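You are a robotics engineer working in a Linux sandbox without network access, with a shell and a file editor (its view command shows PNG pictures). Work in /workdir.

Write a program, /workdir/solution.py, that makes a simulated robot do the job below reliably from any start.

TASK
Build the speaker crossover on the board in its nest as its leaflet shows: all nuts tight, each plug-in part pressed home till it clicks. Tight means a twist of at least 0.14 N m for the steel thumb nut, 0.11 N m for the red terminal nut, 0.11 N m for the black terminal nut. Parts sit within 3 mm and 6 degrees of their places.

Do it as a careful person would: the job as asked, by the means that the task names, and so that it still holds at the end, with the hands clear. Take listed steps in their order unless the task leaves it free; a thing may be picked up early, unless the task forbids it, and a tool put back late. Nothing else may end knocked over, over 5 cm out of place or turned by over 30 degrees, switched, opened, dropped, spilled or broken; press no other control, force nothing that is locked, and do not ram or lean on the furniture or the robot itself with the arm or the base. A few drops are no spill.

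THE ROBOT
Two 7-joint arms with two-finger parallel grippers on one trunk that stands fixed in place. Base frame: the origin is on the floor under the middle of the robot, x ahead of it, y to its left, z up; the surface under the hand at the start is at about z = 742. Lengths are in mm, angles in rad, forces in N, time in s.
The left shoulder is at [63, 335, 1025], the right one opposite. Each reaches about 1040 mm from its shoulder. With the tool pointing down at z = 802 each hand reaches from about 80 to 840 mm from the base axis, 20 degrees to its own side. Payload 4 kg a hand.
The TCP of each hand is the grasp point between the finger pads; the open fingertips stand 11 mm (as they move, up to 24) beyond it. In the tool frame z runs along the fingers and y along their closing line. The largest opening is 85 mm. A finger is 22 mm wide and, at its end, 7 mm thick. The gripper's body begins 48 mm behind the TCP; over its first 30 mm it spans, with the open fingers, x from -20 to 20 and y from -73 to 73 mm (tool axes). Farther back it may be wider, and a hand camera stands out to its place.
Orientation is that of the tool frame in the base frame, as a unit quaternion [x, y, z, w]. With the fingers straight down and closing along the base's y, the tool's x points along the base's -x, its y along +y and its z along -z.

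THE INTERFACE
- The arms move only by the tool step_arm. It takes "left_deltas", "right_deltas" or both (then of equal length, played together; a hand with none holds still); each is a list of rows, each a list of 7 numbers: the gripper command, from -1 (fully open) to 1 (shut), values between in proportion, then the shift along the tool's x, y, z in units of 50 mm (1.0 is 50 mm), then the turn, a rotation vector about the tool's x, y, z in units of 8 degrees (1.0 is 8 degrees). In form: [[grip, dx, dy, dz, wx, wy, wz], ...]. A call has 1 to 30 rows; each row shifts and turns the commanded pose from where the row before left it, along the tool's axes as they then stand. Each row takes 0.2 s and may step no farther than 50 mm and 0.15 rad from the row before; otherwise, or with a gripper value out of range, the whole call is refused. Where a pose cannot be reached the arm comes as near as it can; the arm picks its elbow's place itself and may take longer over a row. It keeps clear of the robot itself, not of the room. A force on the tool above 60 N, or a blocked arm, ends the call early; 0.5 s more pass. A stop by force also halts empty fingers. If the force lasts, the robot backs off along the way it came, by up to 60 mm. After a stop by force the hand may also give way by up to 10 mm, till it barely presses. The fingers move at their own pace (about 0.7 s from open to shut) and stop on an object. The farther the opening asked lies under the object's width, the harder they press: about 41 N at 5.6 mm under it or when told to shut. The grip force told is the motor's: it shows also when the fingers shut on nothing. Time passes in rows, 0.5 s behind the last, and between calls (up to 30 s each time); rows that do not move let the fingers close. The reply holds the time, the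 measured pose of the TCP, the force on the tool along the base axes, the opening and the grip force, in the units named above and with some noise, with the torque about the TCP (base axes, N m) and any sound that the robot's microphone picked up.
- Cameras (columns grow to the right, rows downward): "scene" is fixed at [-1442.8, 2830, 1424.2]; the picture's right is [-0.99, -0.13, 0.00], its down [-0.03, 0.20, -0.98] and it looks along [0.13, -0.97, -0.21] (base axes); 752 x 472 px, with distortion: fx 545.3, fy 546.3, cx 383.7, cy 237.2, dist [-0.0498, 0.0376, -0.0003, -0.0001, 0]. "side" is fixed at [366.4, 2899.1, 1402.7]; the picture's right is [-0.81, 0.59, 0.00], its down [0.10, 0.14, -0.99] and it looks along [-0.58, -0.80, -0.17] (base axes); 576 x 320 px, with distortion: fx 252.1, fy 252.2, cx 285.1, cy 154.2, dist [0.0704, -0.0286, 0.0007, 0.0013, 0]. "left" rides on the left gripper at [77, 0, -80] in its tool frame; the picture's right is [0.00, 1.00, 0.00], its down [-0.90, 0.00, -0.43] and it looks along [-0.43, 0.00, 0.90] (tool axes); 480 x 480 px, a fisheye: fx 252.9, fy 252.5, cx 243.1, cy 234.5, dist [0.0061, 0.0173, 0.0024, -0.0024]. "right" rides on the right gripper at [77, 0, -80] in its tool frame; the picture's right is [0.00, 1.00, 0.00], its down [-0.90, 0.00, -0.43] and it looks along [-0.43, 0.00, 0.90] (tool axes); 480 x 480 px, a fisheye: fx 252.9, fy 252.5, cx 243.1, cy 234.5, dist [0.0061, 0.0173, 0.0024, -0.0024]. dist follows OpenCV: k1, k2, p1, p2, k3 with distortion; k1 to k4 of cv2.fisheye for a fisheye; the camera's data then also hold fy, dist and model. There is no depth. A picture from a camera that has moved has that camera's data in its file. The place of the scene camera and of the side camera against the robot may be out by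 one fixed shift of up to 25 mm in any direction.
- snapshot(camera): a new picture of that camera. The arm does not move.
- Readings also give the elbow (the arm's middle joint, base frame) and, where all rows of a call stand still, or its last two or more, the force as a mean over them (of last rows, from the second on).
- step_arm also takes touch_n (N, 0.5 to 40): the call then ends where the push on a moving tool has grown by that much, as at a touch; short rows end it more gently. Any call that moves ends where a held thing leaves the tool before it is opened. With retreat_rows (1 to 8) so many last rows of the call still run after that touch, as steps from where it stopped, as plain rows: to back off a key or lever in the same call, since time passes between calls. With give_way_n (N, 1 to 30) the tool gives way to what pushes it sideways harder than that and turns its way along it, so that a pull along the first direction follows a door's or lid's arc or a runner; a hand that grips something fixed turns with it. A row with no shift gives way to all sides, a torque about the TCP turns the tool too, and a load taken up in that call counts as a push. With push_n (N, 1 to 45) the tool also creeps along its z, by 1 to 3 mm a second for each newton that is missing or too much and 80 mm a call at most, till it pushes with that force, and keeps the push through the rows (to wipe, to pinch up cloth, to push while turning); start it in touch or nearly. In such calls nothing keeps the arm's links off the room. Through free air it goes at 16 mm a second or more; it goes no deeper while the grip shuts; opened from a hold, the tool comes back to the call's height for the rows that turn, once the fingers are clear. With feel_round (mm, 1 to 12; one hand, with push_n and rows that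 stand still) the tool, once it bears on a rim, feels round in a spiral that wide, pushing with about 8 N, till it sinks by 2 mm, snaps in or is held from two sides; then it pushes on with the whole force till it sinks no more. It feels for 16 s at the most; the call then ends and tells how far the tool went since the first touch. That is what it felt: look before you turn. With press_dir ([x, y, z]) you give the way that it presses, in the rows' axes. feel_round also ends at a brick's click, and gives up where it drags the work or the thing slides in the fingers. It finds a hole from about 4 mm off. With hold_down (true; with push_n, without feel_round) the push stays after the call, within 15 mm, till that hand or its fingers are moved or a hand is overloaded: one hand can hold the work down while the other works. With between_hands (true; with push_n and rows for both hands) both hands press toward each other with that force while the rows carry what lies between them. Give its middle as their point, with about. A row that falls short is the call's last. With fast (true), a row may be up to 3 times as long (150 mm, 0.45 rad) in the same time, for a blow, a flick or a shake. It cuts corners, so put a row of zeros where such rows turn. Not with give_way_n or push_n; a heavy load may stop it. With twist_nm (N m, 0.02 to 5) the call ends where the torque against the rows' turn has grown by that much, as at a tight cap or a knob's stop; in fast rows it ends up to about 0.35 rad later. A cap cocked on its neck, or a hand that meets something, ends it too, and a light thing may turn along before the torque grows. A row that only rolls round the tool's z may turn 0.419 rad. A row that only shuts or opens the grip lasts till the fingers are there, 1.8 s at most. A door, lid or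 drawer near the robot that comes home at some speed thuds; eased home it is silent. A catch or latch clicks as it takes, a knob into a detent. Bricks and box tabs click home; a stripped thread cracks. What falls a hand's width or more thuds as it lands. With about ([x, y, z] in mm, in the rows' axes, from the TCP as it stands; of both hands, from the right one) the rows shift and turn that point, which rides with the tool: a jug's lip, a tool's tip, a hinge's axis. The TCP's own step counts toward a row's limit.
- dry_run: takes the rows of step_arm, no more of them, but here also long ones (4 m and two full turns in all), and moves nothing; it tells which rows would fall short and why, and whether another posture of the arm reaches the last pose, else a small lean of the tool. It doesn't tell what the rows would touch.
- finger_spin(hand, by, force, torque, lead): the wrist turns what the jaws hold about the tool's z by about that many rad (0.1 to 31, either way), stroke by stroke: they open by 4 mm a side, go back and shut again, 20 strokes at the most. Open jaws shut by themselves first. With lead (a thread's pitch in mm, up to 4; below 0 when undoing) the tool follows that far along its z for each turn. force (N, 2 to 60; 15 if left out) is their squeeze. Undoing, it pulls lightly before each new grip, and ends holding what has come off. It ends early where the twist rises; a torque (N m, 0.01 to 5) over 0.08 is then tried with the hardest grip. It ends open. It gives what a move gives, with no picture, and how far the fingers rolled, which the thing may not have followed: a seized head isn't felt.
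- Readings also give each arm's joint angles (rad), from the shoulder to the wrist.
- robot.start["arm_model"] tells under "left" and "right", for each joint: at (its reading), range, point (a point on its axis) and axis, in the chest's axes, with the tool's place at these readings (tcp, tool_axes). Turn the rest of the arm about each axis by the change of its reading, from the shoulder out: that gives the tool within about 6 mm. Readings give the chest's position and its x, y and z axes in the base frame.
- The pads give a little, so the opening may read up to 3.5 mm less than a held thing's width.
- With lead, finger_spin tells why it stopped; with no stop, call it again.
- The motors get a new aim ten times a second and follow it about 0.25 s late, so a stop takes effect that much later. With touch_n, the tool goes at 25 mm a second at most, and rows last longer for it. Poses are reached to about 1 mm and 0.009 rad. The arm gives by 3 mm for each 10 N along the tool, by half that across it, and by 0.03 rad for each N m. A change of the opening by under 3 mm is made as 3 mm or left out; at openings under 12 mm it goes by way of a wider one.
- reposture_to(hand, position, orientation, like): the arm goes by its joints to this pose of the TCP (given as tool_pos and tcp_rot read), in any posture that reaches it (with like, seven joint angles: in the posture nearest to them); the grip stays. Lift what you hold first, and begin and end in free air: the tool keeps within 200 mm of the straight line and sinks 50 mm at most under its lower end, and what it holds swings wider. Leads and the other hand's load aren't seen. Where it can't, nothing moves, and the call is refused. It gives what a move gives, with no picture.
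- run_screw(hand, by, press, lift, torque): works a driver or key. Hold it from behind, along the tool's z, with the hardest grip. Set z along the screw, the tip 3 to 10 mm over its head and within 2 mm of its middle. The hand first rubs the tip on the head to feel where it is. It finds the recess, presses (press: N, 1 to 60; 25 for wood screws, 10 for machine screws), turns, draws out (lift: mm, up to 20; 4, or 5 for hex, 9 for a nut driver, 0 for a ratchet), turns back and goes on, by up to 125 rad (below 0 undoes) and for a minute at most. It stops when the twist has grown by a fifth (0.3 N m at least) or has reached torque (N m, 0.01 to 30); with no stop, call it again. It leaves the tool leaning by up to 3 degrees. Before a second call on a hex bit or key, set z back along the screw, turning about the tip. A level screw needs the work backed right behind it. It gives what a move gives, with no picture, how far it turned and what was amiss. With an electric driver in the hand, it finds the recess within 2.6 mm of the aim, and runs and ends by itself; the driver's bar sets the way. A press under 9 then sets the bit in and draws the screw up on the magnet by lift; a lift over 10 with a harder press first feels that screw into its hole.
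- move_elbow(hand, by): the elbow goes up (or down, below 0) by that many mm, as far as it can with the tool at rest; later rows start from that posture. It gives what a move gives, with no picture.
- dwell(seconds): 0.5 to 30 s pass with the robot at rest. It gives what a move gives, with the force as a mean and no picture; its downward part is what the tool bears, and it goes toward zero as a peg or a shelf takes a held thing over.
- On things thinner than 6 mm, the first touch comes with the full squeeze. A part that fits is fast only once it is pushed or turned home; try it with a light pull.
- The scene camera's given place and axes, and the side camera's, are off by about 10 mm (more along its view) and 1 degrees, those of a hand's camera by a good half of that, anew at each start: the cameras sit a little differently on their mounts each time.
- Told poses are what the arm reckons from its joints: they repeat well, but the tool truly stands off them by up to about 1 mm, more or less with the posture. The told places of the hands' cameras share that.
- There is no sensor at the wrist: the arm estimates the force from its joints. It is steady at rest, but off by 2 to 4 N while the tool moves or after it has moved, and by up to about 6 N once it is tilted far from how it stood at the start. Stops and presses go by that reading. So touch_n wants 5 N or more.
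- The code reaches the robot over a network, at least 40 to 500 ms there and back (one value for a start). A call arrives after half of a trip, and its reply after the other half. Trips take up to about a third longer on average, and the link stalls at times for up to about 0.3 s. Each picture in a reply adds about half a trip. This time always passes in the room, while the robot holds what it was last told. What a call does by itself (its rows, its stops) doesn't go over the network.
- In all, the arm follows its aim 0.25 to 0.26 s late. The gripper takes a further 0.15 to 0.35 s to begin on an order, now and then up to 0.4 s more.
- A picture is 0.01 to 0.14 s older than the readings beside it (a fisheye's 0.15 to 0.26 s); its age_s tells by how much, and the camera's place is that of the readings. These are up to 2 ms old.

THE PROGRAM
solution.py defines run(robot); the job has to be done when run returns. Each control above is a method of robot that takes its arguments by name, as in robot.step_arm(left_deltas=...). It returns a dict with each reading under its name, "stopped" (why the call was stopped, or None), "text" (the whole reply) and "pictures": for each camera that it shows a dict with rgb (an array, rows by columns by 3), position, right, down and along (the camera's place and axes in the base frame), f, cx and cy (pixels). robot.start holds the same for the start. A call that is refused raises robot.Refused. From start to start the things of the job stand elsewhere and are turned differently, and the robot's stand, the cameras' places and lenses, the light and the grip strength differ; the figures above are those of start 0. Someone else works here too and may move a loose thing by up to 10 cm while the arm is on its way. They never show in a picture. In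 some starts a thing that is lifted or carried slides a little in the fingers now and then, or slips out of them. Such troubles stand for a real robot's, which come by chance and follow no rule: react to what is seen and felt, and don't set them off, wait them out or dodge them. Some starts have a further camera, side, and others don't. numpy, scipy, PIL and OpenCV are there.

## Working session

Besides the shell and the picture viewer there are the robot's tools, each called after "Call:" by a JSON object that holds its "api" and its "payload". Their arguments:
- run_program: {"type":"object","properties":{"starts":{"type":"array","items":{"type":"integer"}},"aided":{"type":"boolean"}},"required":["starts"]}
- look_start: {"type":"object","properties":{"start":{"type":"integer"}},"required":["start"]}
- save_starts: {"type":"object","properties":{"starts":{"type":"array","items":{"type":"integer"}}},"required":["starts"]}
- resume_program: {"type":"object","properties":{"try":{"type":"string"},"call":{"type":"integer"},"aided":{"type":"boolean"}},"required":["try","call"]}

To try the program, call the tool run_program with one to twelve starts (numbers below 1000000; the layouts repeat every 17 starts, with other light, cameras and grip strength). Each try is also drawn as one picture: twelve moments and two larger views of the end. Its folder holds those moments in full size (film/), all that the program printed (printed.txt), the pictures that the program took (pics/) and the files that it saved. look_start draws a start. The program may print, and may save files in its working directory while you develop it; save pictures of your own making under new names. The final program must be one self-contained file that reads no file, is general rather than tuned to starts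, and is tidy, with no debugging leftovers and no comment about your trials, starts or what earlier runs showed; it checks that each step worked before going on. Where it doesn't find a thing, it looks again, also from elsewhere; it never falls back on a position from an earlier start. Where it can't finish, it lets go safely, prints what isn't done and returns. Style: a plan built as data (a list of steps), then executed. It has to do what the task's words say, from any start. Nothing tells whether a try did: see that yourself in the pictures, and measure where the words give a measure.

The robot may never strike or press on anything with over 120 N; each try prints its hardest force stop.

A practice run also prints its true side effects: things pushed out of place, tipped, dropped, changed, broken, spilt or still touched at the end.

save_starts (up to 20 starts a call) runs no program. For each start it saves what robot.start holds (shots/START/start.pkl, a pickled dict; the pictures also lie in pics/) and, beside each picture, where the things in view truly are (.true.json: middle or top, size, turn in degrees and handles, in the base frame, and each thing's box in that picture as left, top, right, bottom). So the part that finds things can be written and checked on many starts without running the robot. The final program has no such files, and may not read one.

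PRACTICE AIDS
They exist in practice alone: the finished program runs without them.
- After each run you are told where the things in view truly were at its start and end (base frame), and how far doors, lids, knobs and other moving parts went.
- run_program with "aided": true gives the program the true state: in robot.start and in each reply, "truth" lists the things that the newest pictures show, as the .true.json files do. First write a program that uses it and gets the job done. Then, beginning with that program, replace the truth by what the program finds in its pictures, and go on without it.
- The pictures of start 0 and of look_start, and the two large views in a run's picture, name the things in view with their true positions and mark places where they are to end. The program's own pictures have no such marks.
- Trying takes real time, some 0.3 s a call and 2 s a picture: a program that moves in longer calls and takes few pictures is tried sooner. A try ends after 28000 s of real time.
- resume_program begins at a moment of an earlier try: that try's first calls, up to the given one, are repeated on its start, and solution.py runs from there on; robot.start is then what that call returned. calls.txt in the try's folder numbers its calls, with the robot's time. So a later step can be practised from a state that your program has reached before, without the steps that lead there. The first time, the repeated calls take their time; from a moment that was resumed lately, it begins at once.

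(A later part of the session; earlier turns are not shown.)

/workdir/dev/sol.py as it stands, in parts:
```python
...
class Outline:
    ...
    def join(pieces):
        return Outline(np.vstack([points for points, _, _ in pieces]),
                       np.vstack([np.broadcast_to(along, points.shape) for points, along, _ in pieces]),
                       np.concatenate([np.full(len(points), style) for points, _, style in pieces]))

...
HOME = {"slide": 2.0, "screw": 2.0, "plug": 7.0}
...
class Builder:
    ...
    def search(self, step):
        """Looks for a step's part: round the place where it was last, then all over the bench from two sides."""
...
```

Call:
{"api": "run_program", "payload": {"starts": [570,571,572,573,574,575,576,577,578,579,580,581], "aided": true}}

```text
start 570: the program ran to its end; ended at 3843 s after 1548 calls; force stops 0; side effects: none; picture: runs/016_start570/film.png
truly, at the start (base frame, mm): large copper coil middle [704.0, -188.0, 755.0], turned -104.0 degrees; white clamp disc middle [541.0, -141.0, 746.0], turned -83.0 degrees; medium copper coil middle [368.0, -473.0, 751.0], turned -134.0 degrees; white clamp disc middle [343.0, -108.0, 744.0], turned 27.0 degrees; small copper coil middle [723.0, -523.0, 751.0], turned -87.0 degrees; white clamp disc middle [391.0, -166.0, 744.0], turned -145.0 degrees; red terminal nut middle [397.0, -237.0, 749.0], turned -112.0 degrees; black terminal nut middle [733.0, -580.0, 751.0], turned 136.0 degrees; steel thumb nut middle [838.0, -158.0, 749.0], turned 71.0 degrees; steel thumb nut middle [459.0, -244.0, 749.0], turned 155.0 degrees; steel thumb nut middle [777.0, -182.0, 749.0], turned 37.0 degrees; red capacitor middle [388.0, -645.0, 751.0],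 turned 110.0 degrees; yellow capacitor middle [690.0, -765.0, 751.0], turned 34.0 degrees; blue capacitor middle [631.0, -708.0, 749.0], turned -27.0 degrees; blue capacitor middle [620.0, -758.0, 749.0], turned 8.0 degrees; white resistor middle [727.0, -639.0, 748.0], turned 45.0 degrees
truly, at the end (base frame, mm): large copper coil middle [617.0, -350.0, 773.0], turned -103.0 degrees; white clamp disc middle [617.0, -515.0, 782.0], turned -88.0 degrees; medium copper coil middle [617.0, -435.0, 771.0], turned -129.0 degrees; white clamp disc middle [617.0, -435.0, 786.0], turned 23.0 degrees; small copper coil middle [617.0, -515.0, 769.0], turned -84.0 degrees; white clamp disc middle [616.0, -350.0, 790.0], turned -142.0 degrees; red terminal nut middle [506.0, -323.0, 781.0], turned -106.0 degrees; black terminal nut middle [506.0, -363.0, 781.0], turned 139.0 degrees; steel thumb nut middle [616.0, -515.0, 793.0], turned 61.0 degrees; steel thumb nut middle [616.0, -435.0, 797.0], turned 152.0 degrees; steel thumb nut middle [616.0, -350.0, 801.0], turned 19.0 degrees; red capacitor middle [554.0, -343.0, 775.0], turned -90.0 degrees; yellow capacitor middle [554.0, -407.0, 773.0], turned -90.0 degrees; blue capacitor middle [554.0, -469.0, 771.0], turned -90.0 degrees; blue capacitor middle [554.0, -527.0, 771.0], turned -90.0 degrees; white resistor middle [506.0, -400.0, 777.0], turned -90.0 degrees
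failed []

start 571: the program ran to its end; ended at 4313 s after 1707 calls; force stops 0; side effects: none; picture: runs/016_start571/film.png
truly, at the start (base frame, mm): large copper coil middle [726.0, -423.0, 755.0], turned 36.0 degrees; white clamp disc middle [429.0, -393.0, 744.0], turned 43.0 degrees; medium copper coil middle [680.0, -164.0, 753.0], turned -36.0 degrees; white clamp disc middle [374.0, -326.0, 744.0], turned 82.0 degrees; small copper coil middle [546.0, -114.0, 751.0], turned -1.0 degrees; white clamp disc middle [687.0, -89.0, 746.0], turned -104.0 degrees; red terminal nut middle [729.0, -767.0, 751.0], turned -39.0 degrees; black terminal nut middle [744.0, -581.0, 751.0], turned 37.0 degrees; steel thumb nut middle [518.0, -253.0, 749.0], turned -111.0 degrees; steel thumb nut middle [749.0, -326.0, 749.0], turned 156.0 degrees; steel thumb nut middle [344.0, -444.0, 747.0], turned -65.0 degrees; red capacitor middle [563.0, -667.0, 753.0], turned -57.0 degrees; yellow capacitor middle [683.0, -849.0, 749.0], turned -176.0 degrees; blue capacitor middle [395.0, -521.0, 747.0], turned -71.0 degrees; blue capacitor middle [457.0, -801.0, 749.0], turned 168.0 degrees; white resistor middle [529.0, -732.0, 748.0], turned -137.0 degrees
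truly, at the end (base frame, mm): large copper coil middle [618.0, -349.0, 773.0], turned 43.0 degrees; white clamp disc middle [616.0, -515.0, 782.0], turned 48.0 degrees; medium copper coil middle [617.0, -434.0, 771.0], turned -33.0 degrees; white clamp disc middle [617.0, -349.0, 790.0], turned 87.0 degrees; small copper coil middle [616.0, -514.0, 769.0], turned 3.0 degrees; white clamp disc middle [617.0, -434.0, 786.0], turned -100.0 degrees; red terminal nut middle [507.0, -322.0, 781.0], turned -33.0 degrees; black terminal nut middle [507.0, -362.0, 781.0], turned 90.0 degrees; steel thumb nut middle [617.0, -350.0, 801.0], turned -117.0 degrees; steel thumb nut middle [616.0, -515.0, 793.0], turned -70.0 degrees; steel thumb nut middle [616.0, -435.0, 797.0], turned -80.0 degrees; red capacitor middle [555.0, -342.0, 775.0], turned -90.0 degrees; yellow capacitor middle [554.0, -406.0, 773.0], turned -90.0 degrees; blue capacitor middle [554.0, -526.0, 771.0], turned -90.0 degrees; blue capacitor middle [554.0, -468.0, 771.0], turned -90.0 degrees; white resistor middle [506.0, -399.0, 777.0], turned -90.0 degrees
failed []

start 572: the program ran to its end; ended at 1206 s after 497 calls; force stops 0; side effects: none; picture: runs/016_start572/film.png
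truly, at the start (base frame, mm): large copper coil middle [517.0, -205.0, 755.0], turned 43.0 degrees; white clamp disc middle [411.0, -77.0, 744.0], turned 63.0 degrees; medium copper coil middle [671.0, -138.0, 753.0], turned -129.0 degrees; white clamp disc middle [701.0, -420.0, 746.0], turned 82.0 degrees; small copper coil middle [340.0, -209.0, 749.0], turned 170.0 degrees; white clamp disc middle [662.0, -258.0, 746.0], turned -150.0 degrees; red terminal nut middle [420.0, -405.0, 749.0], turned 9.0 degrees; black terminal nut middle [722.0, -493.0, 751.0], turned 107.0 degrees; steel thumb nut middle [741.0, -339.0, 749.0], turned 116.0 degrees; steel thumb nut middle [544.0, -126.0, 749.0], turned -4.0 degrees; steel thumb nut middle [437.0, -190.0, 747.0], turned 59.0 degrees; red capacitor middle [474.0, -788.0, 753.0], turned -86.0 degrees; yellow capacitor middle [423.0, -617.0, 749.0], turned -123.0 degrees; blue capacitor middle [552.0, -671.0, 749.0], turned -9.0 degrees; blue capacitor middle [669.0, -731.0, 749.0], turned 93.0 degrees; white resistor middle [422.0, -530.0, 746.0], turned -82.0 degrees
truly, at the end (base frame, mm): large copper coil middle [617.0, -351.0, 773.0], turned 40.0 degrees; white clamp disc middle [587.0, -384.0, 764.0], turned 65.0 degrees; medium copper coil middle [617.0, -436.0, 771.0], turned -125.0 degrees; white clamp disc middle [616.0, -351.0, 790.0], turned 40.0 degrees; small copper coil middle [616.0, -515.0, 769.0], turned 173.0 degrees; white clamp disc middle [662.0, -258.0, 746.0], turned -150.0 degrees; red terminal nut middle [507.0, -323.0, 781.0], turned 16.0 degrees; black terminal nut middle [506.0, -363.0, 781.0], turned 146.0 degrees; steel thumb nut middle [741.0, -339.0, 749.0], turned 116.0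 degrees; steel thumb nut middle [544.0, -126.0, 749.0], turned -4.0 degrees; steel thumb nut middle [437.0, -190.0, 747.0], turned 59.0 degrees; red capacitor middle [474.0, -788.0, 753.0], turned -86.0 degrees; yellow capacitor middle [423.0, -617.0, 749.0], turned -123.0 degrees; blue capacitor middle [552.0, -671.0, 749.0], turned -9.0 degrees; blue capacitor middle [669.0, -731.0, 749.0], turned 93.0 degrees; white resistor middle [422.0, -530.0, 746.0], turned -82.0 degrees
FAILED 6 the clamp disc is out of reach
failed [6]

start 573: the program ran to its end; ended at 3889 s after 1622 calls; force stops 0; side effects: none; picture: runs/016_start573/film.png
truly, at the start (base frame, mm): large copper coil middle [345.0, -296.0, 753.0], turned 139.0 degrees; white clamp disc middle [740.0, -320.0, 746.0], turned -49.0 degrees; medium copper coil middle [443.0, -237.0, 753.0], turned 30.0 degrees; white clamp disc middle [730.0, -223.0, 746.0], turned 18.0 degrees; small copper coil middle [518.0, -307.0, 751.0], turned -77.0 degrees; white clamp disc middle [664.0, -265.0, 746.0], turned 134.0 degrees; red terminal nut middle [720.0, -390.0, 751.0], turned 14.0 degrees; black terminal nut middle [622.0, -754.0, 751.0], turned -120.0 degrees; steel thumb nut middle [420.0, -404.0, 747.0], turned 95.0 degrees; steel thumb nut middle [611.0, -226.0, 749.0], turned 18.0 degrees; steel thumb nut middle [593.0, -286.0, 749.0], turned 156.0 degrees; red capacitor middle [476.0, -849.0, 753.0], turned -26.0 degrees; yellow capacitor middle [454.0, -695.0, 751.0], turned 24.0 degrees; blue capacitor middle [607.0, -692.0, 749.0], turned 3.0 degrees; blue capacitor middle [384.0, -669.0, 747.0], turned -25.0 degrees; white resistor middle [609.0, -888.0, 746.0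], turned -21.0 degrees
truly, at the end (base frame, mm): large copper coil middle [617.0, -401.0, 773.0], turned 139.0 degrees; white clamp disc middle [617.0, -566.0, 782.0], turned -64.0 degrees; medium copper coil middle [617.0, -486.0, 771.0], turned 32.0 degrees; white clamp disc middle [617.0, -401.0, 790.0], turned 23.0 degrees; small copper coil middle [616.0, -566.0, 769.0], turned -30.0 degrees; white clamp disc middle [617.0, -486.0, 786.0], turned 129.0 degrees; red terminal nut middle [507.0, -374.0, 781.0], turned 22.0 degrees; black terminal nut middle [507.0, -414.0, 781.0], turned -77.0 degrees; steel thumb nut middle [617.0, -566.0, 793.0], turned 99.0 degrees; steel thumb nut middle [617.0, -486.0, 797.0], turned 2.0 degrees; steel thumb nut middle [617.0, -401.0, 801.0], turned 149.0 degrees; red capacitor middle [555.0, -394.0, 775.0], turned -90.0 degrees; yellow capacitor middle [555.0, -458.0, 773.0], turned -90.0 degrees; blue capacitor middle [555.0, -578.0, 771.0], turned -90.0 degrees; blue capacitor middle [555.0, -520.0, 771.0], turned -90.0 degrees; white resistor middle [507.0, -484.0, 777.0], turned -90.0 degrees
failed []

start 574: the program ran to its end; ended at 3438 s after 1416 calls; force stops 0; side effects: none; picture: runs/016_start574/film.png
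truly, at the start (base frame, mm): large copper coil middle [466.0, -248.0, 753.0], turned 62.0 degrees; white clamp disc middle [770.0, -162.0, 746.0], turned 93.0 degrees; medium copper coil middle [793.0, -227.0, 753.0], turned -152.0 degrees; white clamp disc middle [737.0, -435.0, 746.0], turned -27.0 degrees; small copper coil middle [429.0, -396.0, 749.0], turned 73.0 degrees; white clamp disc middle [613.0, -263.0, 746.0], turned -75.0 degrees; red terminal nut middle [492.0, -717.0, 749.0], turned 101.0 degrees; black terminal nut middle [505.0, -833.0, 751.0], turned -107.0 degrees; steel thumb nut middle [776.0, -545.0, 749.0], turned 135.0 degrees; steel thumb nut middle [554.0, -207.0, 749.0], turned -18.0 degrees; steel thumb nut middle [696.0, -253.0, 749.0], turned 12.0 degrees; red capacitor middle [461.0, -485.0, 751.0], turned -18.0 degrees; yellow capacitor middle [568.0, -669.0, 751.0], turned 20.0 degrees; blue capacitor middle [652.0, -817.0, 749.0], turned 107.0 degrees; blue capacitor middle [504.0, -658.0, 749.0], turned -83.0 degrees; white resistor middle [639.0, -689.0, 748.0], turned -31.0 degrees
truly, at the end (base frame, mm): large copper coil middle [667.0, -400.0, 773.0], turned 66.0 degrees; white clamp disc middle [667.0, -400.0, 790.0], turned 89.0 degrees; medium copper coil middle [667.0, -485.0, 771.0], turned -149.0 degrees; white clamp disc middle [667.0, -565.0, 782.0], turned -22.0 degrees; small copper coil middle [666.0, -565.0, 769.0], turned 77.0 degrees; white clamp disc middle [666.0, -484.0, 786.0], turned -80.0 degrees; red terminal nut middle [557.0, -373.0, 781.0], turned 100.0 degrees; black terminal nut middle [556.0, -413.0, 781.0], turned -109.0 degrees; steel thumb nut middle [666.0, -400.0, 801.0], turned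 -54.0 degrees; steel thumb nut middle [666.0, -485.0, 797.0], turned -32.0 degrees; steel thumb nut middle [666.0, -565.0, 793.0], turned 7.0 degrees; red capacitor middle [604.0, -393.0, 775.0], turned -90.0 degrees; yellow capacitor middle [604.0, -457.0, 773.0], turned -90.0 degrees; blue capacitor middle [604.0, -577.0, 771.0], turned -90.0 degrees; blue capacitor middle [604.0, -519.0, 771.0], turned -90.0 degrees; white resistor middle [556.0, -450.0, 777.0], turned -90.0 degrees
failed []

start 575: the program ran to its end; ended at 3425 s after 1360 calls; force stops 0; side effects: none; picture: runs/016_start575/film.png
truly, at the start (base frame, mm): large copper coil middle [377.0, -344.0, 753.0], turned -111.0 degrees; white clamp disc middle [475.0, -229.0, 746.0], turned -126.0 degrees; medium copper coil middle [587.0, -207.0, 753.0], turned 31.0 degrees; white clamp disc middle [588.0, -142.0, 746.0], turned 136.0 degrees; small copper coil middle [832.0, -110.0, 751.0], turned -100.0 degrees; white clamp disc middle [668.0, -231.0, 746.0], turned 179.0 degrees; red terminal nut middle [614.0, -636.0, 751.0], turned -129.0 degrees; black terminal nut middle [566.0, -633.0, 751.0], turned 61.0 degrees; steel thumb nut middle [437.0, -35.0, 747.0], turned 32.0 degrees; steel thumb nut middle [739.0, -99.0, 749.0], turned -143.0 degrees; steel thumb nut middle [511.0, -134.0, 749.0], turned 73.0 degrees; red capacitor middle [377.0, -553.0, 751.0], turned 170.0 degrees; yellow capacitor middle [280.0, -609.0, 749.0], turned 139.0 degrees; blue capacitor middle [495.0, -749.0, 749.0], turned -140.0 degrees; blue capacitor middle [433.0, -527.0, 747.0], turned -176.0 degrees; white resistor middle [333.0, -710.0, 746.0], turned 106.0 degrees
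truly, at the end (base frame, mm): large copper coil middle [616.0, -350.0, 773.0], turned -115.0 degrees; white clamp disc middle [617.0, -435.0, 786.0], turned -131.0 degrees; medium copper coil middle [617.0, -435.0, 771.0], turned 36.0 degrees; white clamp disc middle [616.0, -350.0, 790.0], turned 121.0 degrees; small copper coil middle [616.0, -516.0, 769.0], turned -107.0 degrees; white clamp disc middle [617.0, -515.0, 782.0], turned 179.0 degrees; red terminal nut middle [506.0, -323.0, 781.0], turned -132.0 degrees; black terminal nut middle [507.0, -363.0, 781.0], turned 66.0 degrees; steel thumb nut middle [617.0, -515.0, 793.0], turned 25.0 degrees; steel thumb nut middle [616.0, -350.0, 801.0], turned -156.0 degrees; steel thumb nut middle [617.0, -435.0, 797.0], turned 60.0 degrees; red capacitor middle [554.0, -343.0, 775.0], turned -90.0 degrees; yellow capacitor middle [555.0, -407.0, 773.0], turned -90.0 degrees; blue capacitor middle [555.0, -527.0, 771.0], turned -90.0 degrees; blue capacitor middle [555.0, -469.0, 771.0], turned -90.0 degrees; white resistor middle [507.0, -400.0, 777.0], turned -90.0 degrees
failed []

start 576: the program ran to its end; ended at 3425 s after 1514 calls; force stops 0; side effects: none; picture: runs/016_start576/film.png
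truly, at the start (base frame, mm): large copper coil middle [459.0, -218.0, 755.0], turned -47.0 degrees; white clamp disc middle [430.0, -293.0, 744.0], turned 43.0 degrees; medium copper coil middle [686.0, -304.0, 753.0], turned -40.0 degrees; white clamp disc middle [447.0, -496.0, 746.0], turned -153.0 degrees; small copper coil middle [684.0, -198.0, 751.0], turned -75.0 degrees; white clamp disc middle [721.0, -367.0, 746.0], turned 13.0 degrees; red terminal nut middle [376.0, -727.0, 749.0], turned 41.0 degrees; black terminal nut middle [742.0, -460.0, 751.0], turned 10.0 degrees; steel thumb nut middle [748.0, -225.0, 749.0], turned -71.0 degrees; steel thumb nut middle [556.0, -290.0, 749.0], turned -77.0 degrees; steel thumb nut middle [737.0, -416.0, 749.0], turned 144.0 degrees; red capacitor middle [593.0, -724.0, 753.0], turned -125.0 degrees; yellow capacitor middle [498.0, -687.0, 751.0], turned 136.0 degrees; blue capacitor middle [392.0, -608.0, 747.0], turned -36.0 degrees; blue capacitor middle [569.0, -860.0, 748.0], turned -99.0 degrees; white resistor middle [738.0, -527.0, 748.0], turned 41.0 degrees
truly, at the end (base frame, mm): large copper coil middle [617.0, -401.0, 773.0], turned -44.0 degrees; white clamp disc middle [616.0, -401.0, 790.0], turned 38.0 degrees; medium copper coil middle [617.0, -486.0, 771.0], turned -44.0 degrees; white clamp disc middle [617.0, -486.0, 786.0], turned -146.0 degrees; small copper coil middle [617.0, -566.0, 769.0], turned -71.0 degrees; white clamp disc middle [617.0, -566.0, 782.0], turned 18.0 degrees; red terminal nut middle [507.0, -373.0, 781.0], turned -27.0 degrees; black terminal nut middle [507.0, -413.0, 781.0], turned 14.0 degrees; steel thumb nut middle [617.0, -400.0, 801.0], turned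 -78.0 degrees; steel thumb nut middle [617.0, -485.0, 797.0], turned -88.0 degrees; steel thumb nut middle [617.0, -565.0, 793.0], turned 151.0 degrees; red capacitor middle [555.0, -393.0, 775.0], turned -90.0 degrees; yellow capacitor middle [555.0, -457.0, 773.0], turned -90.0 degrees; blue capacitor middle [555.0, -519.0, 771.0], turned -90.0 degrees; blue capacitor middle [555.0, -577.0, 771.0], turned -90.0 degrees; white resistor middle [507.0, -483.0, 777.0], turned -90.0 degrees
failed []

start 577: the program ran to its end; ended at 2812 s after 1183 calls; force stops 0; side effects: none; picture: runs/016_start577/film.png
truly, at the start (base frame, mm): large copper coil middle [725.0, -362.0, 755.0], turned 62.0 degrees; white clamp disc middle [635.0, -241.0, 746.0], turned -30.0 degrees; medium copper coil middle [377.0, -457.0, 751.0], turned 57.0 degrees; white clamp disc middle [747.0, -134.0, 746.0], turned 115.0 degrees; small copper coil middle [548.0, -241.0, 751.0], turned -68.0 degrees; white clamp disc middle [371.0, -187.0, 744.0], turned -49.0 degrees; red terminal nut middle [521.0, -670.0, 751.0], turned -172.0 degrees; black terminal nut middle [359.0, -693.0, 749.0], turned 13.0 degrees; steel thumb nut middle [666.0, -136.0, 749.0], turned -35.0 degrees; steel thumb nut middle [675.0, -194.0, 749.0], turned 107.0 degrees; steel thumb nut middle [486.0, -213.0, 749.0], turned 51.0 degrees; red capacitor middle [412.0, -604.0, 751.0], turned 21.0 degrees; yellow capacitor middle [668.0, -669.0, 751.0], turned 71.0 degrees; blue capacitor middle [706.0, -529.0, 749.0], turned -15.0 degrees; blue capacitor middle [484.0, -725.0, 749.0], turned -65.0 degrees; white resistor middle [542.0, -609.0, 748.0], turned 12.0 degrees
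truly, at the end (base frame, mm): large copper coil middle [617.0, -350.0, 773.0], turned 58.0 degrees; white clamp disc middle [616.0, -516.0, 782.0], turned -35.0 degrees; medium copper coil middle [616.0, -435.0, 771.0], turned 61.0 degrees; white clamp disc middle [616.0, -350.0, 790.0], turned 112.0 degrees; small copper coil middle [616.0, -515.0, 769.0], turned -66.0 degrees; white clamp disc middle [616.0, -435.0, 786.0], turned -54.0 degrees; red terminal nut middle [506.0, -323.0, 781.0], turned -177.0 degrees; black terminal nut middle [506.0, -363.0, 781.0], turned 18.0 degrees; steel thumb nut middle [617.0, -515.0, 793.0], turned -36.0 degrees; steel thumb nut middle [616.0, -435.0, 797.0], turned 104.0 degrees; steel thumb nut middle [616.0, -350.0, 801.0], turned 41.0 degrees; red capacitor middle [554.0, -343.0, 775.0], turned -90.0 degrees; yellow capacitor middle [554.0, -407.0, 773.0], turned -90.0 degrees; blue capacitor middle [555.0, -527.0, 771.0], turned -90.0 degrees; blue capacitor middle [554.0, -469.0, 771.0], turned -90.0 degrees; white resistor middle [506.0, -433.0, 777.0], turned -90.0 degrees
failed []

start 578: the program ran to its end; ended at 3689 s after 1612 calls; force stops 0; side effects: none; picture: runs/016_start578/film.png
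truly, at the start (base frame, mm): large copper coil middle [528.0, -178.0, 755.0], turned -149.0 degrees; white clamp disc middle [746.0, -265.0, 746.0], turned 53.0 degrees; medium copper coil middle [373.0, -458.0, 751.0], turned -56.0 degrees; white clamp disc middle [589.0, -258.0, 746.0], turned -65.0 degrees; small copper coil middle [718.0, -324.0, 751.0], turned -131.0 degrees; white clamp disc middle [648.0, -134.0, 746.0], turned 146.0 degrees; red terminal nut middle [405.0, -826.0, 749.0], turned -164.0 degrees; black terminal nut middle [438.0, -474.0, 749.0], turned 111.0 degrees; steel thumb nut middle [707.0, -484.0, 749.0], turned -105.0 degrees; steel thumb nut middle [338.0, -203.0, 747.0], turned 85.0 degrees; steel thumb nut middle [644.0, -211.0, 749.0], turned -107.0 degrees; red capacitor middle [492.0, -769.0, 753.0], turned 136.0 degrees; yellow capacitor middle [370.0, -763.0, 749.0], turned -121.0 degrees; blue capacitor middle [713.0, -568.0, 749.0], turned 95.0 degrees; blue capacitor middle [641.0, -690.0, 749.0], turned -133.0 degrees; white resistor middle [425.0, -293.0, 746.0], turned -168.0 degrees
truly, at the end (base frame, mm): large copper coil middle [616.0, -349.0, 773.0], turned -145.0 degrees; white clamp disc middle [616.0, -349.0, 790.0], turned 49.0 degrees; medium copper coil middle [616.0, -435.0, 771.0], turned -51.0 degrees; white clamp disc middle [617.0, -434.0, 786.0], turned -20.0 degrees; small copper coil middle [617.0, -514.0, 769.0], turned -108.0 degrees; white clamp disc middle [616.0, -514.0, 782.0], turned 151.0 degrees; red terminal nut middle [506.0, -323.0, 781.0], turned 38.0 degrees; black terminal nut middle [506.0, -363.0, 781.0], turned 116.0 degrees; steel thumb nut middle [616.0, -435.0, 797.0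], turned -113.0 degrees; steel thumb nut middle [616.0, -515.0, 793.0], turned 80.0 degrees; steel thumb nut middle [616.0, -350.0, 801.0], turned -109.0 degrees; red capacitor middle [554.0, -343.0, 775.0], turned -90.0 degrees; yellow capacitor middle [554.0, -407.0, 773.0], turned -90.0 degrees; blue capacitor middle [554.0, -527.0, 771.0], turned -90.0 degrees; blue capacitor middle [554.0, -469.0, 771.0], turned -90.0 degrees; white resistor middle [506.0, -400.0, 777.0], turned -90.0 degrees
failed []

start 579: the program ran to its end; ended at 3673 s after 1529 calls; force stops 0; side effects: none; picture: runs/016_start579/film.png
truly, at the start (base frame, mm): large copper coil middle [396.0, -102.0, 753.0], turned -78.0 degrees; white clamp disc middle [367.0, -310.0, 744.0], turned -42.0 degrees; medium copper coil middle [580.0, -198.0, 753.0], turned -134.0 degrees; white clamp disc middle [657.0, -252.0, 746.0], turned 169.0 degrees; small copper coil middle [716.0, -482.0, 751.0], turned 150.0 degrees; white clamp disc middle [646.0, -105.0, 746.0], turned -46.0 degrees; red terminal nut middle [305.0, -762.0, 749.0], turned -160.0 degrees; black terminal nut middle [704.0, -613.0, 751.0], turned 0.0 degrees; steel thumb nut middle [715.0, -109.0, 749.0], turned 140.0 degrees; steel thumb nut middle [776.0, -100.0, 749.0], turned 159.0 degrees; steel thumb nut middle [524.0, -105.0, 749.0], turned -140.0 degrees; red capacitor middle [437.0, -379.0, 752.0], turned 91.0 degrees; yellow capacitor middle [499.0, -730.0, 751.0], turned -75.0 degrees; blue capacitor middle [538.0, -631.0, 749.0], turned 99.0 degrees; blue capacitor middle [633.0, -647.0, 749.0], turned 41.0 degrees; white resistor middle [434.0, -671.0, 746.0], turned 13.0 degrees
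truly, at the end (base frame, mm): large copper coil middle [617.0, -350.0, 773.0], turned -92.0 degrees; white clamp disc middle [616.0, -349.0, 790.0], turned -53.0 degrees; medium copper coil middle [616.0, -434.0, 771.0], turned -134.0 degrees; white clamp disc middle [617.0, -514.0, 782.0], turned 164.0 degrees; small copper coil middle [616.0, -514.0, 769.0], turned 154.0 degrees; white clamp disc middle [617.0, -434.0, 786.0], turned -52.0 degrees; red terminal nut middle [507.0, -322.0, 781.0], turned -154.0 degrees; black terminal nut middle [507.0, -362.0, 781.0], turned 8.0 degrees; steel thumb nut middle [617.0, -514.0, 793.0], turned 132.0 degrees; steel thumb nut middle [617.0, -349.0, 801.0], turned 151.0 degrees; steel thumb nut middle [617.0, -434.0, 797.0], turned -158.0 degrees; red capacitor middle [555.0, -342.0, 775.0], turned -90.0 degrees; yellow capacitor middle [555.0, -406.0, 773.0], turned -90.0 degrees; blue capacitor middle [555.0, -468.0, 771.0], turned -90.0 degrees; blue capacitor middle [555.0, -526.0, 771.0], turned -90.0 degrees; white resistor middle [507.0, -432.0, 777.0], turned -90.0 degrees
failed []

start 580: the program ran to its end; ended at 3494 s after 1597 calls; force stops 0; side effects: none; picture: runs/016_start580/film.png
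truly, at the start (base frame, mm): large copper coil middle [720.0, -294.0, 755.0], turned 162.0 degrees; white clamp disc middle [478.0, -170.0, 746.0], turned -52.0 degrees; medium copper coil middle [544.0, -103.0, 753.0], turned -99.0 degrees; white clamp disc middle [666.0, -198.0, 746.0], turned 173.0 degrees; small copper coil middle [436.0, -470.0, 750.0], turned 140.0 degrees; white clamp disc middle [664.0, -91.0, 746.0], turned 86.0 degrees; red terminal nut middle [734.0, -624.0, 751.0], turned 11.0 degrees; black terminal nut middle [360.0, -455.0, 749.0], turned -14.0 degrees; steel thumb nut middle [367.0, -323.0, 747.0], turned -125.0 degrees; steel thumb nut middle [380.0, -211.0, 747.0], turned -1.0 degrees; steel thumb nut middle [622.0, -208.0, 749.0], turned 170.0 degrees; red capacitor middle [656.0, -779.0, 753.0], turned 82.0 degrees; yellow capacitor middle [543.0, -620.0, 751.0], turned -69.0 degrees; blue capacitor middle [603.0, -673.0, 749.0], turned -161.0 degrees; blue capacitor middle [352.0, -568.0, 747.0], turned -30.0 degrees; white resistor middle [496.0, -748.0, 748.0], turned -119.0 degrees
truly, at the end (base frame, mm): large copper coil middle [617.0, -350.0, 773.0], turned 165.0 degrees; white clamp disc middle [616.0, -350.0, 790.0], turned -56.0 degrees; medium copper coil middle [617.0, -435.0, 771.0], turned -90.0 degrees; white clamp disc middle [617.0, -515.0, 782.0], turned 178.0 degrees; small copper coil middle [616.0, -515.0, 769.0], turned 138.0 degrees; white clamp disc middle [617.0, -434.0, 786.0], turned 91.0 degrees; red terminal nut middle [507.0, -322.0, 781.0], turned 12.0 degrees; black terminal nut middle [507.0, -362.0, 781.0], turned -9.0 degrees; steel thumb nut middle [617.0, -514.0, 793.0], turned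 -126.0 degrees; steel thumb nut middle [617.0, -434.0, 797.0], turned -18.0 degrees; steel thumb nut middle [617.0, -349.0, 801.0], turned 156.0 degrees; red capacitor middle [555.0, -342.0, 775.0], turned -90.0 degrees; yellow capacitor middle [555.0, -406.0, 773.0], turned -90.0 degrees; blue capacitor middle [555.0, -468.0, 771.0], turned -90.0 degrees; blue capacitor middle [555.0, -526.0, 771.0], turned -90.0 degrees; white resistor middle [507.0, -432.0, 777.0], turned -90.0 degrees
failed []

start 581: the program ran to its end; ended at 3079 s after 1202 calls; force stops 0; side effects: none; picture: runs/016_start581/film.png
truly, at the start (base frame, mm): large copper coil middle [706.0, -148.0, 755.0], turned 158.0 degrees; white clamp disc middle [332.0, -120.0, 744.0], turned -88.0 degrees; medium copper coil middle [343.0, -441.0, 751.0], turned -162.0 degrees; white clamp disc middle [730.0, -333.0, 746.0], turned 15.0 degrees; small copper coil middle [416.0, -415.0, 749.0], turned 41.0 degrees; white clamp disc middle [496.0, -179.0, 746.0], turned 156.0 degrees; red terminal nut middle [457.0, -815.0, 749.0], turned -170.0 degrees; black terminal nut middle [537.0, -789.0, 751.0], turned -135.0 degrees; steel thumb nut middle [695.0, -257.0, 749.0], turned 140.0 degrees; steel thumb nut middle [729.0, -401.0, 749.0], turned 172.0 degrees; steel thumb nut middle [748.0, -462.0, 749.0], turned 160.0 degrees; red capacitor middle [360.0, -575.0, 751.0], turned -5.0 degrees; yellow capacitor middle [715.0, -695.0, 751.0], turned -53.0 degrees; blue capacitor middle [630.0, -831.0, 747.0], turned 77.0 degrees; blue capacitor middle [659.0, -619.0, 749.0], turned -47.0 degrees; white resistor middle [596.0, -681.0, 748.0], turned 1.0 degrees
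truly, at the end (base frame, mm): large copper coil middle [617.0, -350.0, 773.0], turned 160.0 degrees; white clamp disc middle [617.0, -350.0, 790.0], turned -84.0 degrees; medium copper coil middle [617.0, -436.0, 771.0], turned 138.0 degrees; white clamp disc middle [616.0, -515.0, 782.0], turned 11.0 degrees; small copper coil middle [617.0, -515.0, 769.0], turned 37.0 degrees; white clamp disc middle [617.0, -435.0, 786.0], turned 166.0 degrees; red terminal nut middle [507.0, -323.0, 781.0], turned -165.0 degrees; black terminal nut middle [507.0, -363.0, 781.0], turned -131.0 degrees; steel thumb nut middle [617.0, -435.0, 797.0], turned 125.0 degrees; steel thumb nut middle [617.0, -515.0, 793.0], turned 176.0 degrees; steel thumb nut middle [617.0, -350.0, 801.0], turned 16.0 degrees; red capacitor middle [555.0, -343.0, 775.0], turned -90.0 degrees; yellow capacitor middle [555.0, -407.0, 773.0], turned -90.0 degrees; blue capacitor middle [555.0, -469.0, 771.0], turned -90.0 degrees; blue capacitor middle [555.0, -527.0, 771.0], turned -90.0 degrees; white resistor middle [507.0, -433.0, 777.0], turned -90.0 degrees
failed []
```

```bash
cd /workdir; cat > dev/events.sh <<'EOF'
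#!/bin/bash
for d in /workdir/runs/$1_start*; do echo "== ${d##*start}"; grep -E "DROP|TROUBLE|MISSED|lost|refused|leant|crack|high way|inspected|AT HOME|FAILED|STEP" $d/trace.txt | python3 -c "
import sys,re
out=[];cur=''
for l in sys.stdin:
    l=l.strip()
    if l.startswith('STEP'):
        if cur and '|' in cur: out.append(cur)
        cur=l[5:]
    elif l.startswith('inspected'): cur+='|i'+re.search(r'> ([-\d.]+) ',l).group(1)
    elif l.startswith('DROP'): cur+='|D'+l.split()[1][0]
    elif l.startswith('TROUBLE'): cur+='|T:'+' '.join(l.split('(')[0].split()[-2:])
    else: cur+='|'+l[:7]
if '|' in cur: out.append(cur)
for o in out:
    o=re.sub(r'\|(D.\|)?T:slipped out\|i(0\.[5-9]|1\.)\d*(\|AT HOME)?','',o)
    if '|' in o: print('  ',o[:200])
"; done
EOF
chmod +x dev/events.sh; dev/events.sh 016; cat runs/016*/trace.txt | grep -c DROP;  cat runs/016*/trace.txt | grep -c "slipped out"; grep -nE "DROP|TROUBLE|inspected|STEP 6" runs/016_start572/trace.txt | cut -c1-200 | tail -14
```

```text
== 570
   2 large coil|lost|i0.93
   5 clamp disc|Dl|T:slipped out|i0.13|i0.07|i0.93|AT HOME
   8 steel thumb nut|Dl|T:slipped out|i0.22|i0.89|AT HOME
== 571
   0 black terminal nut|lost|i0.95|lost|i0.83
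   12 blue capacitor|lost|i0.88
   18 white resistor|MISSED 
== 572
   5 clamp disc|lost|i0.86
   6 clamp disc|T:of reach|T:of reach|T:of reach|T:of reach|T:of reach|T:of reach|T:of reach|FAILED 
== 573
== 574
   1 red terminal nut|lost|i0.99
   9 steel thumb nut|Dl|T:slipped out|i0.27|i0.86|AT HOME
== 575
   3 medium coil|lost|i0.93
== 576
   16 green LOW plug|lost|i0.86
== 577
   1 red terminal nut|lost|i0.97
   5 clamp disc|lost|i0.91
== 578
   1 red terminal nut|lost|i0.88
   12 blue capacitor|high wa
   17 pink fuse|high wa|MISSED 
== 579
   3 medium coil|MISSED 
== 580
   16 green LOW plug|high wa
   18 white resistor|MISSED |MISSED |T:go on
   19 white resistor|Dl|T:get there|T:white resistor
== 581
   12 blue capacitor|high wa
   18 white resistor|high wa
   19 white resistor|MISSED 
66
68
153:   TROUBLE the black terminal nut slipped out
185:   inspected black terminal nut [ 484.13 -599.9   750.87] <black terminal nut [ 484.4 -599.9  751.3] top=[-0.01 -0.02 -1.  ] x=-58 []> 0.81 [0.71 0.89 0.  ] ERR [0.4 0.1 0.3] tilt 180
529:   inspected clamp disc [ 739.95 -386.51  745.96] <clamp disc [ 740.  -386.6  745.6] top=[-0.01 -0.    1.  ] x=-78 []> 0.86 [ 0.9  -0.23  0.  ] ERR [-0.  -0.6 -0.4] tilt 0
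566:   STEP 6 clamp disc
589:   DROP carry clamp disc [ 587.39 -383.9   824.42]
592:   TROUBLE the clamp disc slipped out
628:   inspected clamp disc [ 583.6  -379.9   767.03] <clamp disc [ 587.4 -384.3  763.5] top=[-0.01  0.    1.  ] x=-152 []> 0.93 [0.92 0.18 0.57] ERR [ 0.4 -0.3 -0.5] tilt 0
629:   TROUBLE the clamp disc is out of reach
631:   TROUBLE the clamp disc is out of reach
632:   TROUBLE the clamp disc is out of reach
633:   TROUBLE the clamp disc is out of reach
634:   TROUBLE the clamp disc is out of reach
635:   TROUBLE the clamp disc is out of reach
636:   TROUBLE the clamp disc is out of reach
```

```bash
cd /workdir && ls && wc -l src/* && cat dev/build.sh
```

```text
__pycache__
dev
pics
runs
shots
solution.py
src
start0
tmp
  312 src/10_head.py
  236 src/20_view.py
  228 src/30_parts.py
  100 src/35_stray.py
  220 src/50_arm.py
  406 src/55_bench.py
  417 src/70_job.py
 1919 total
#!/bin/bash
# build.sh [tail.py]: dev/sol.py = src + hooks; solution.py = that + an experiment's tail.  build.sh final: src without #dev lines
cd /workdir; cat src/*.py dev/hooks.py > dev/sol.py
if [ "$1" = final ]; then cat src/*.py | grep -v '#dev$' > solution.py; else cat dev/sol.py $1 > solution.py; fi; python3 -m py_compile solution.py
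```

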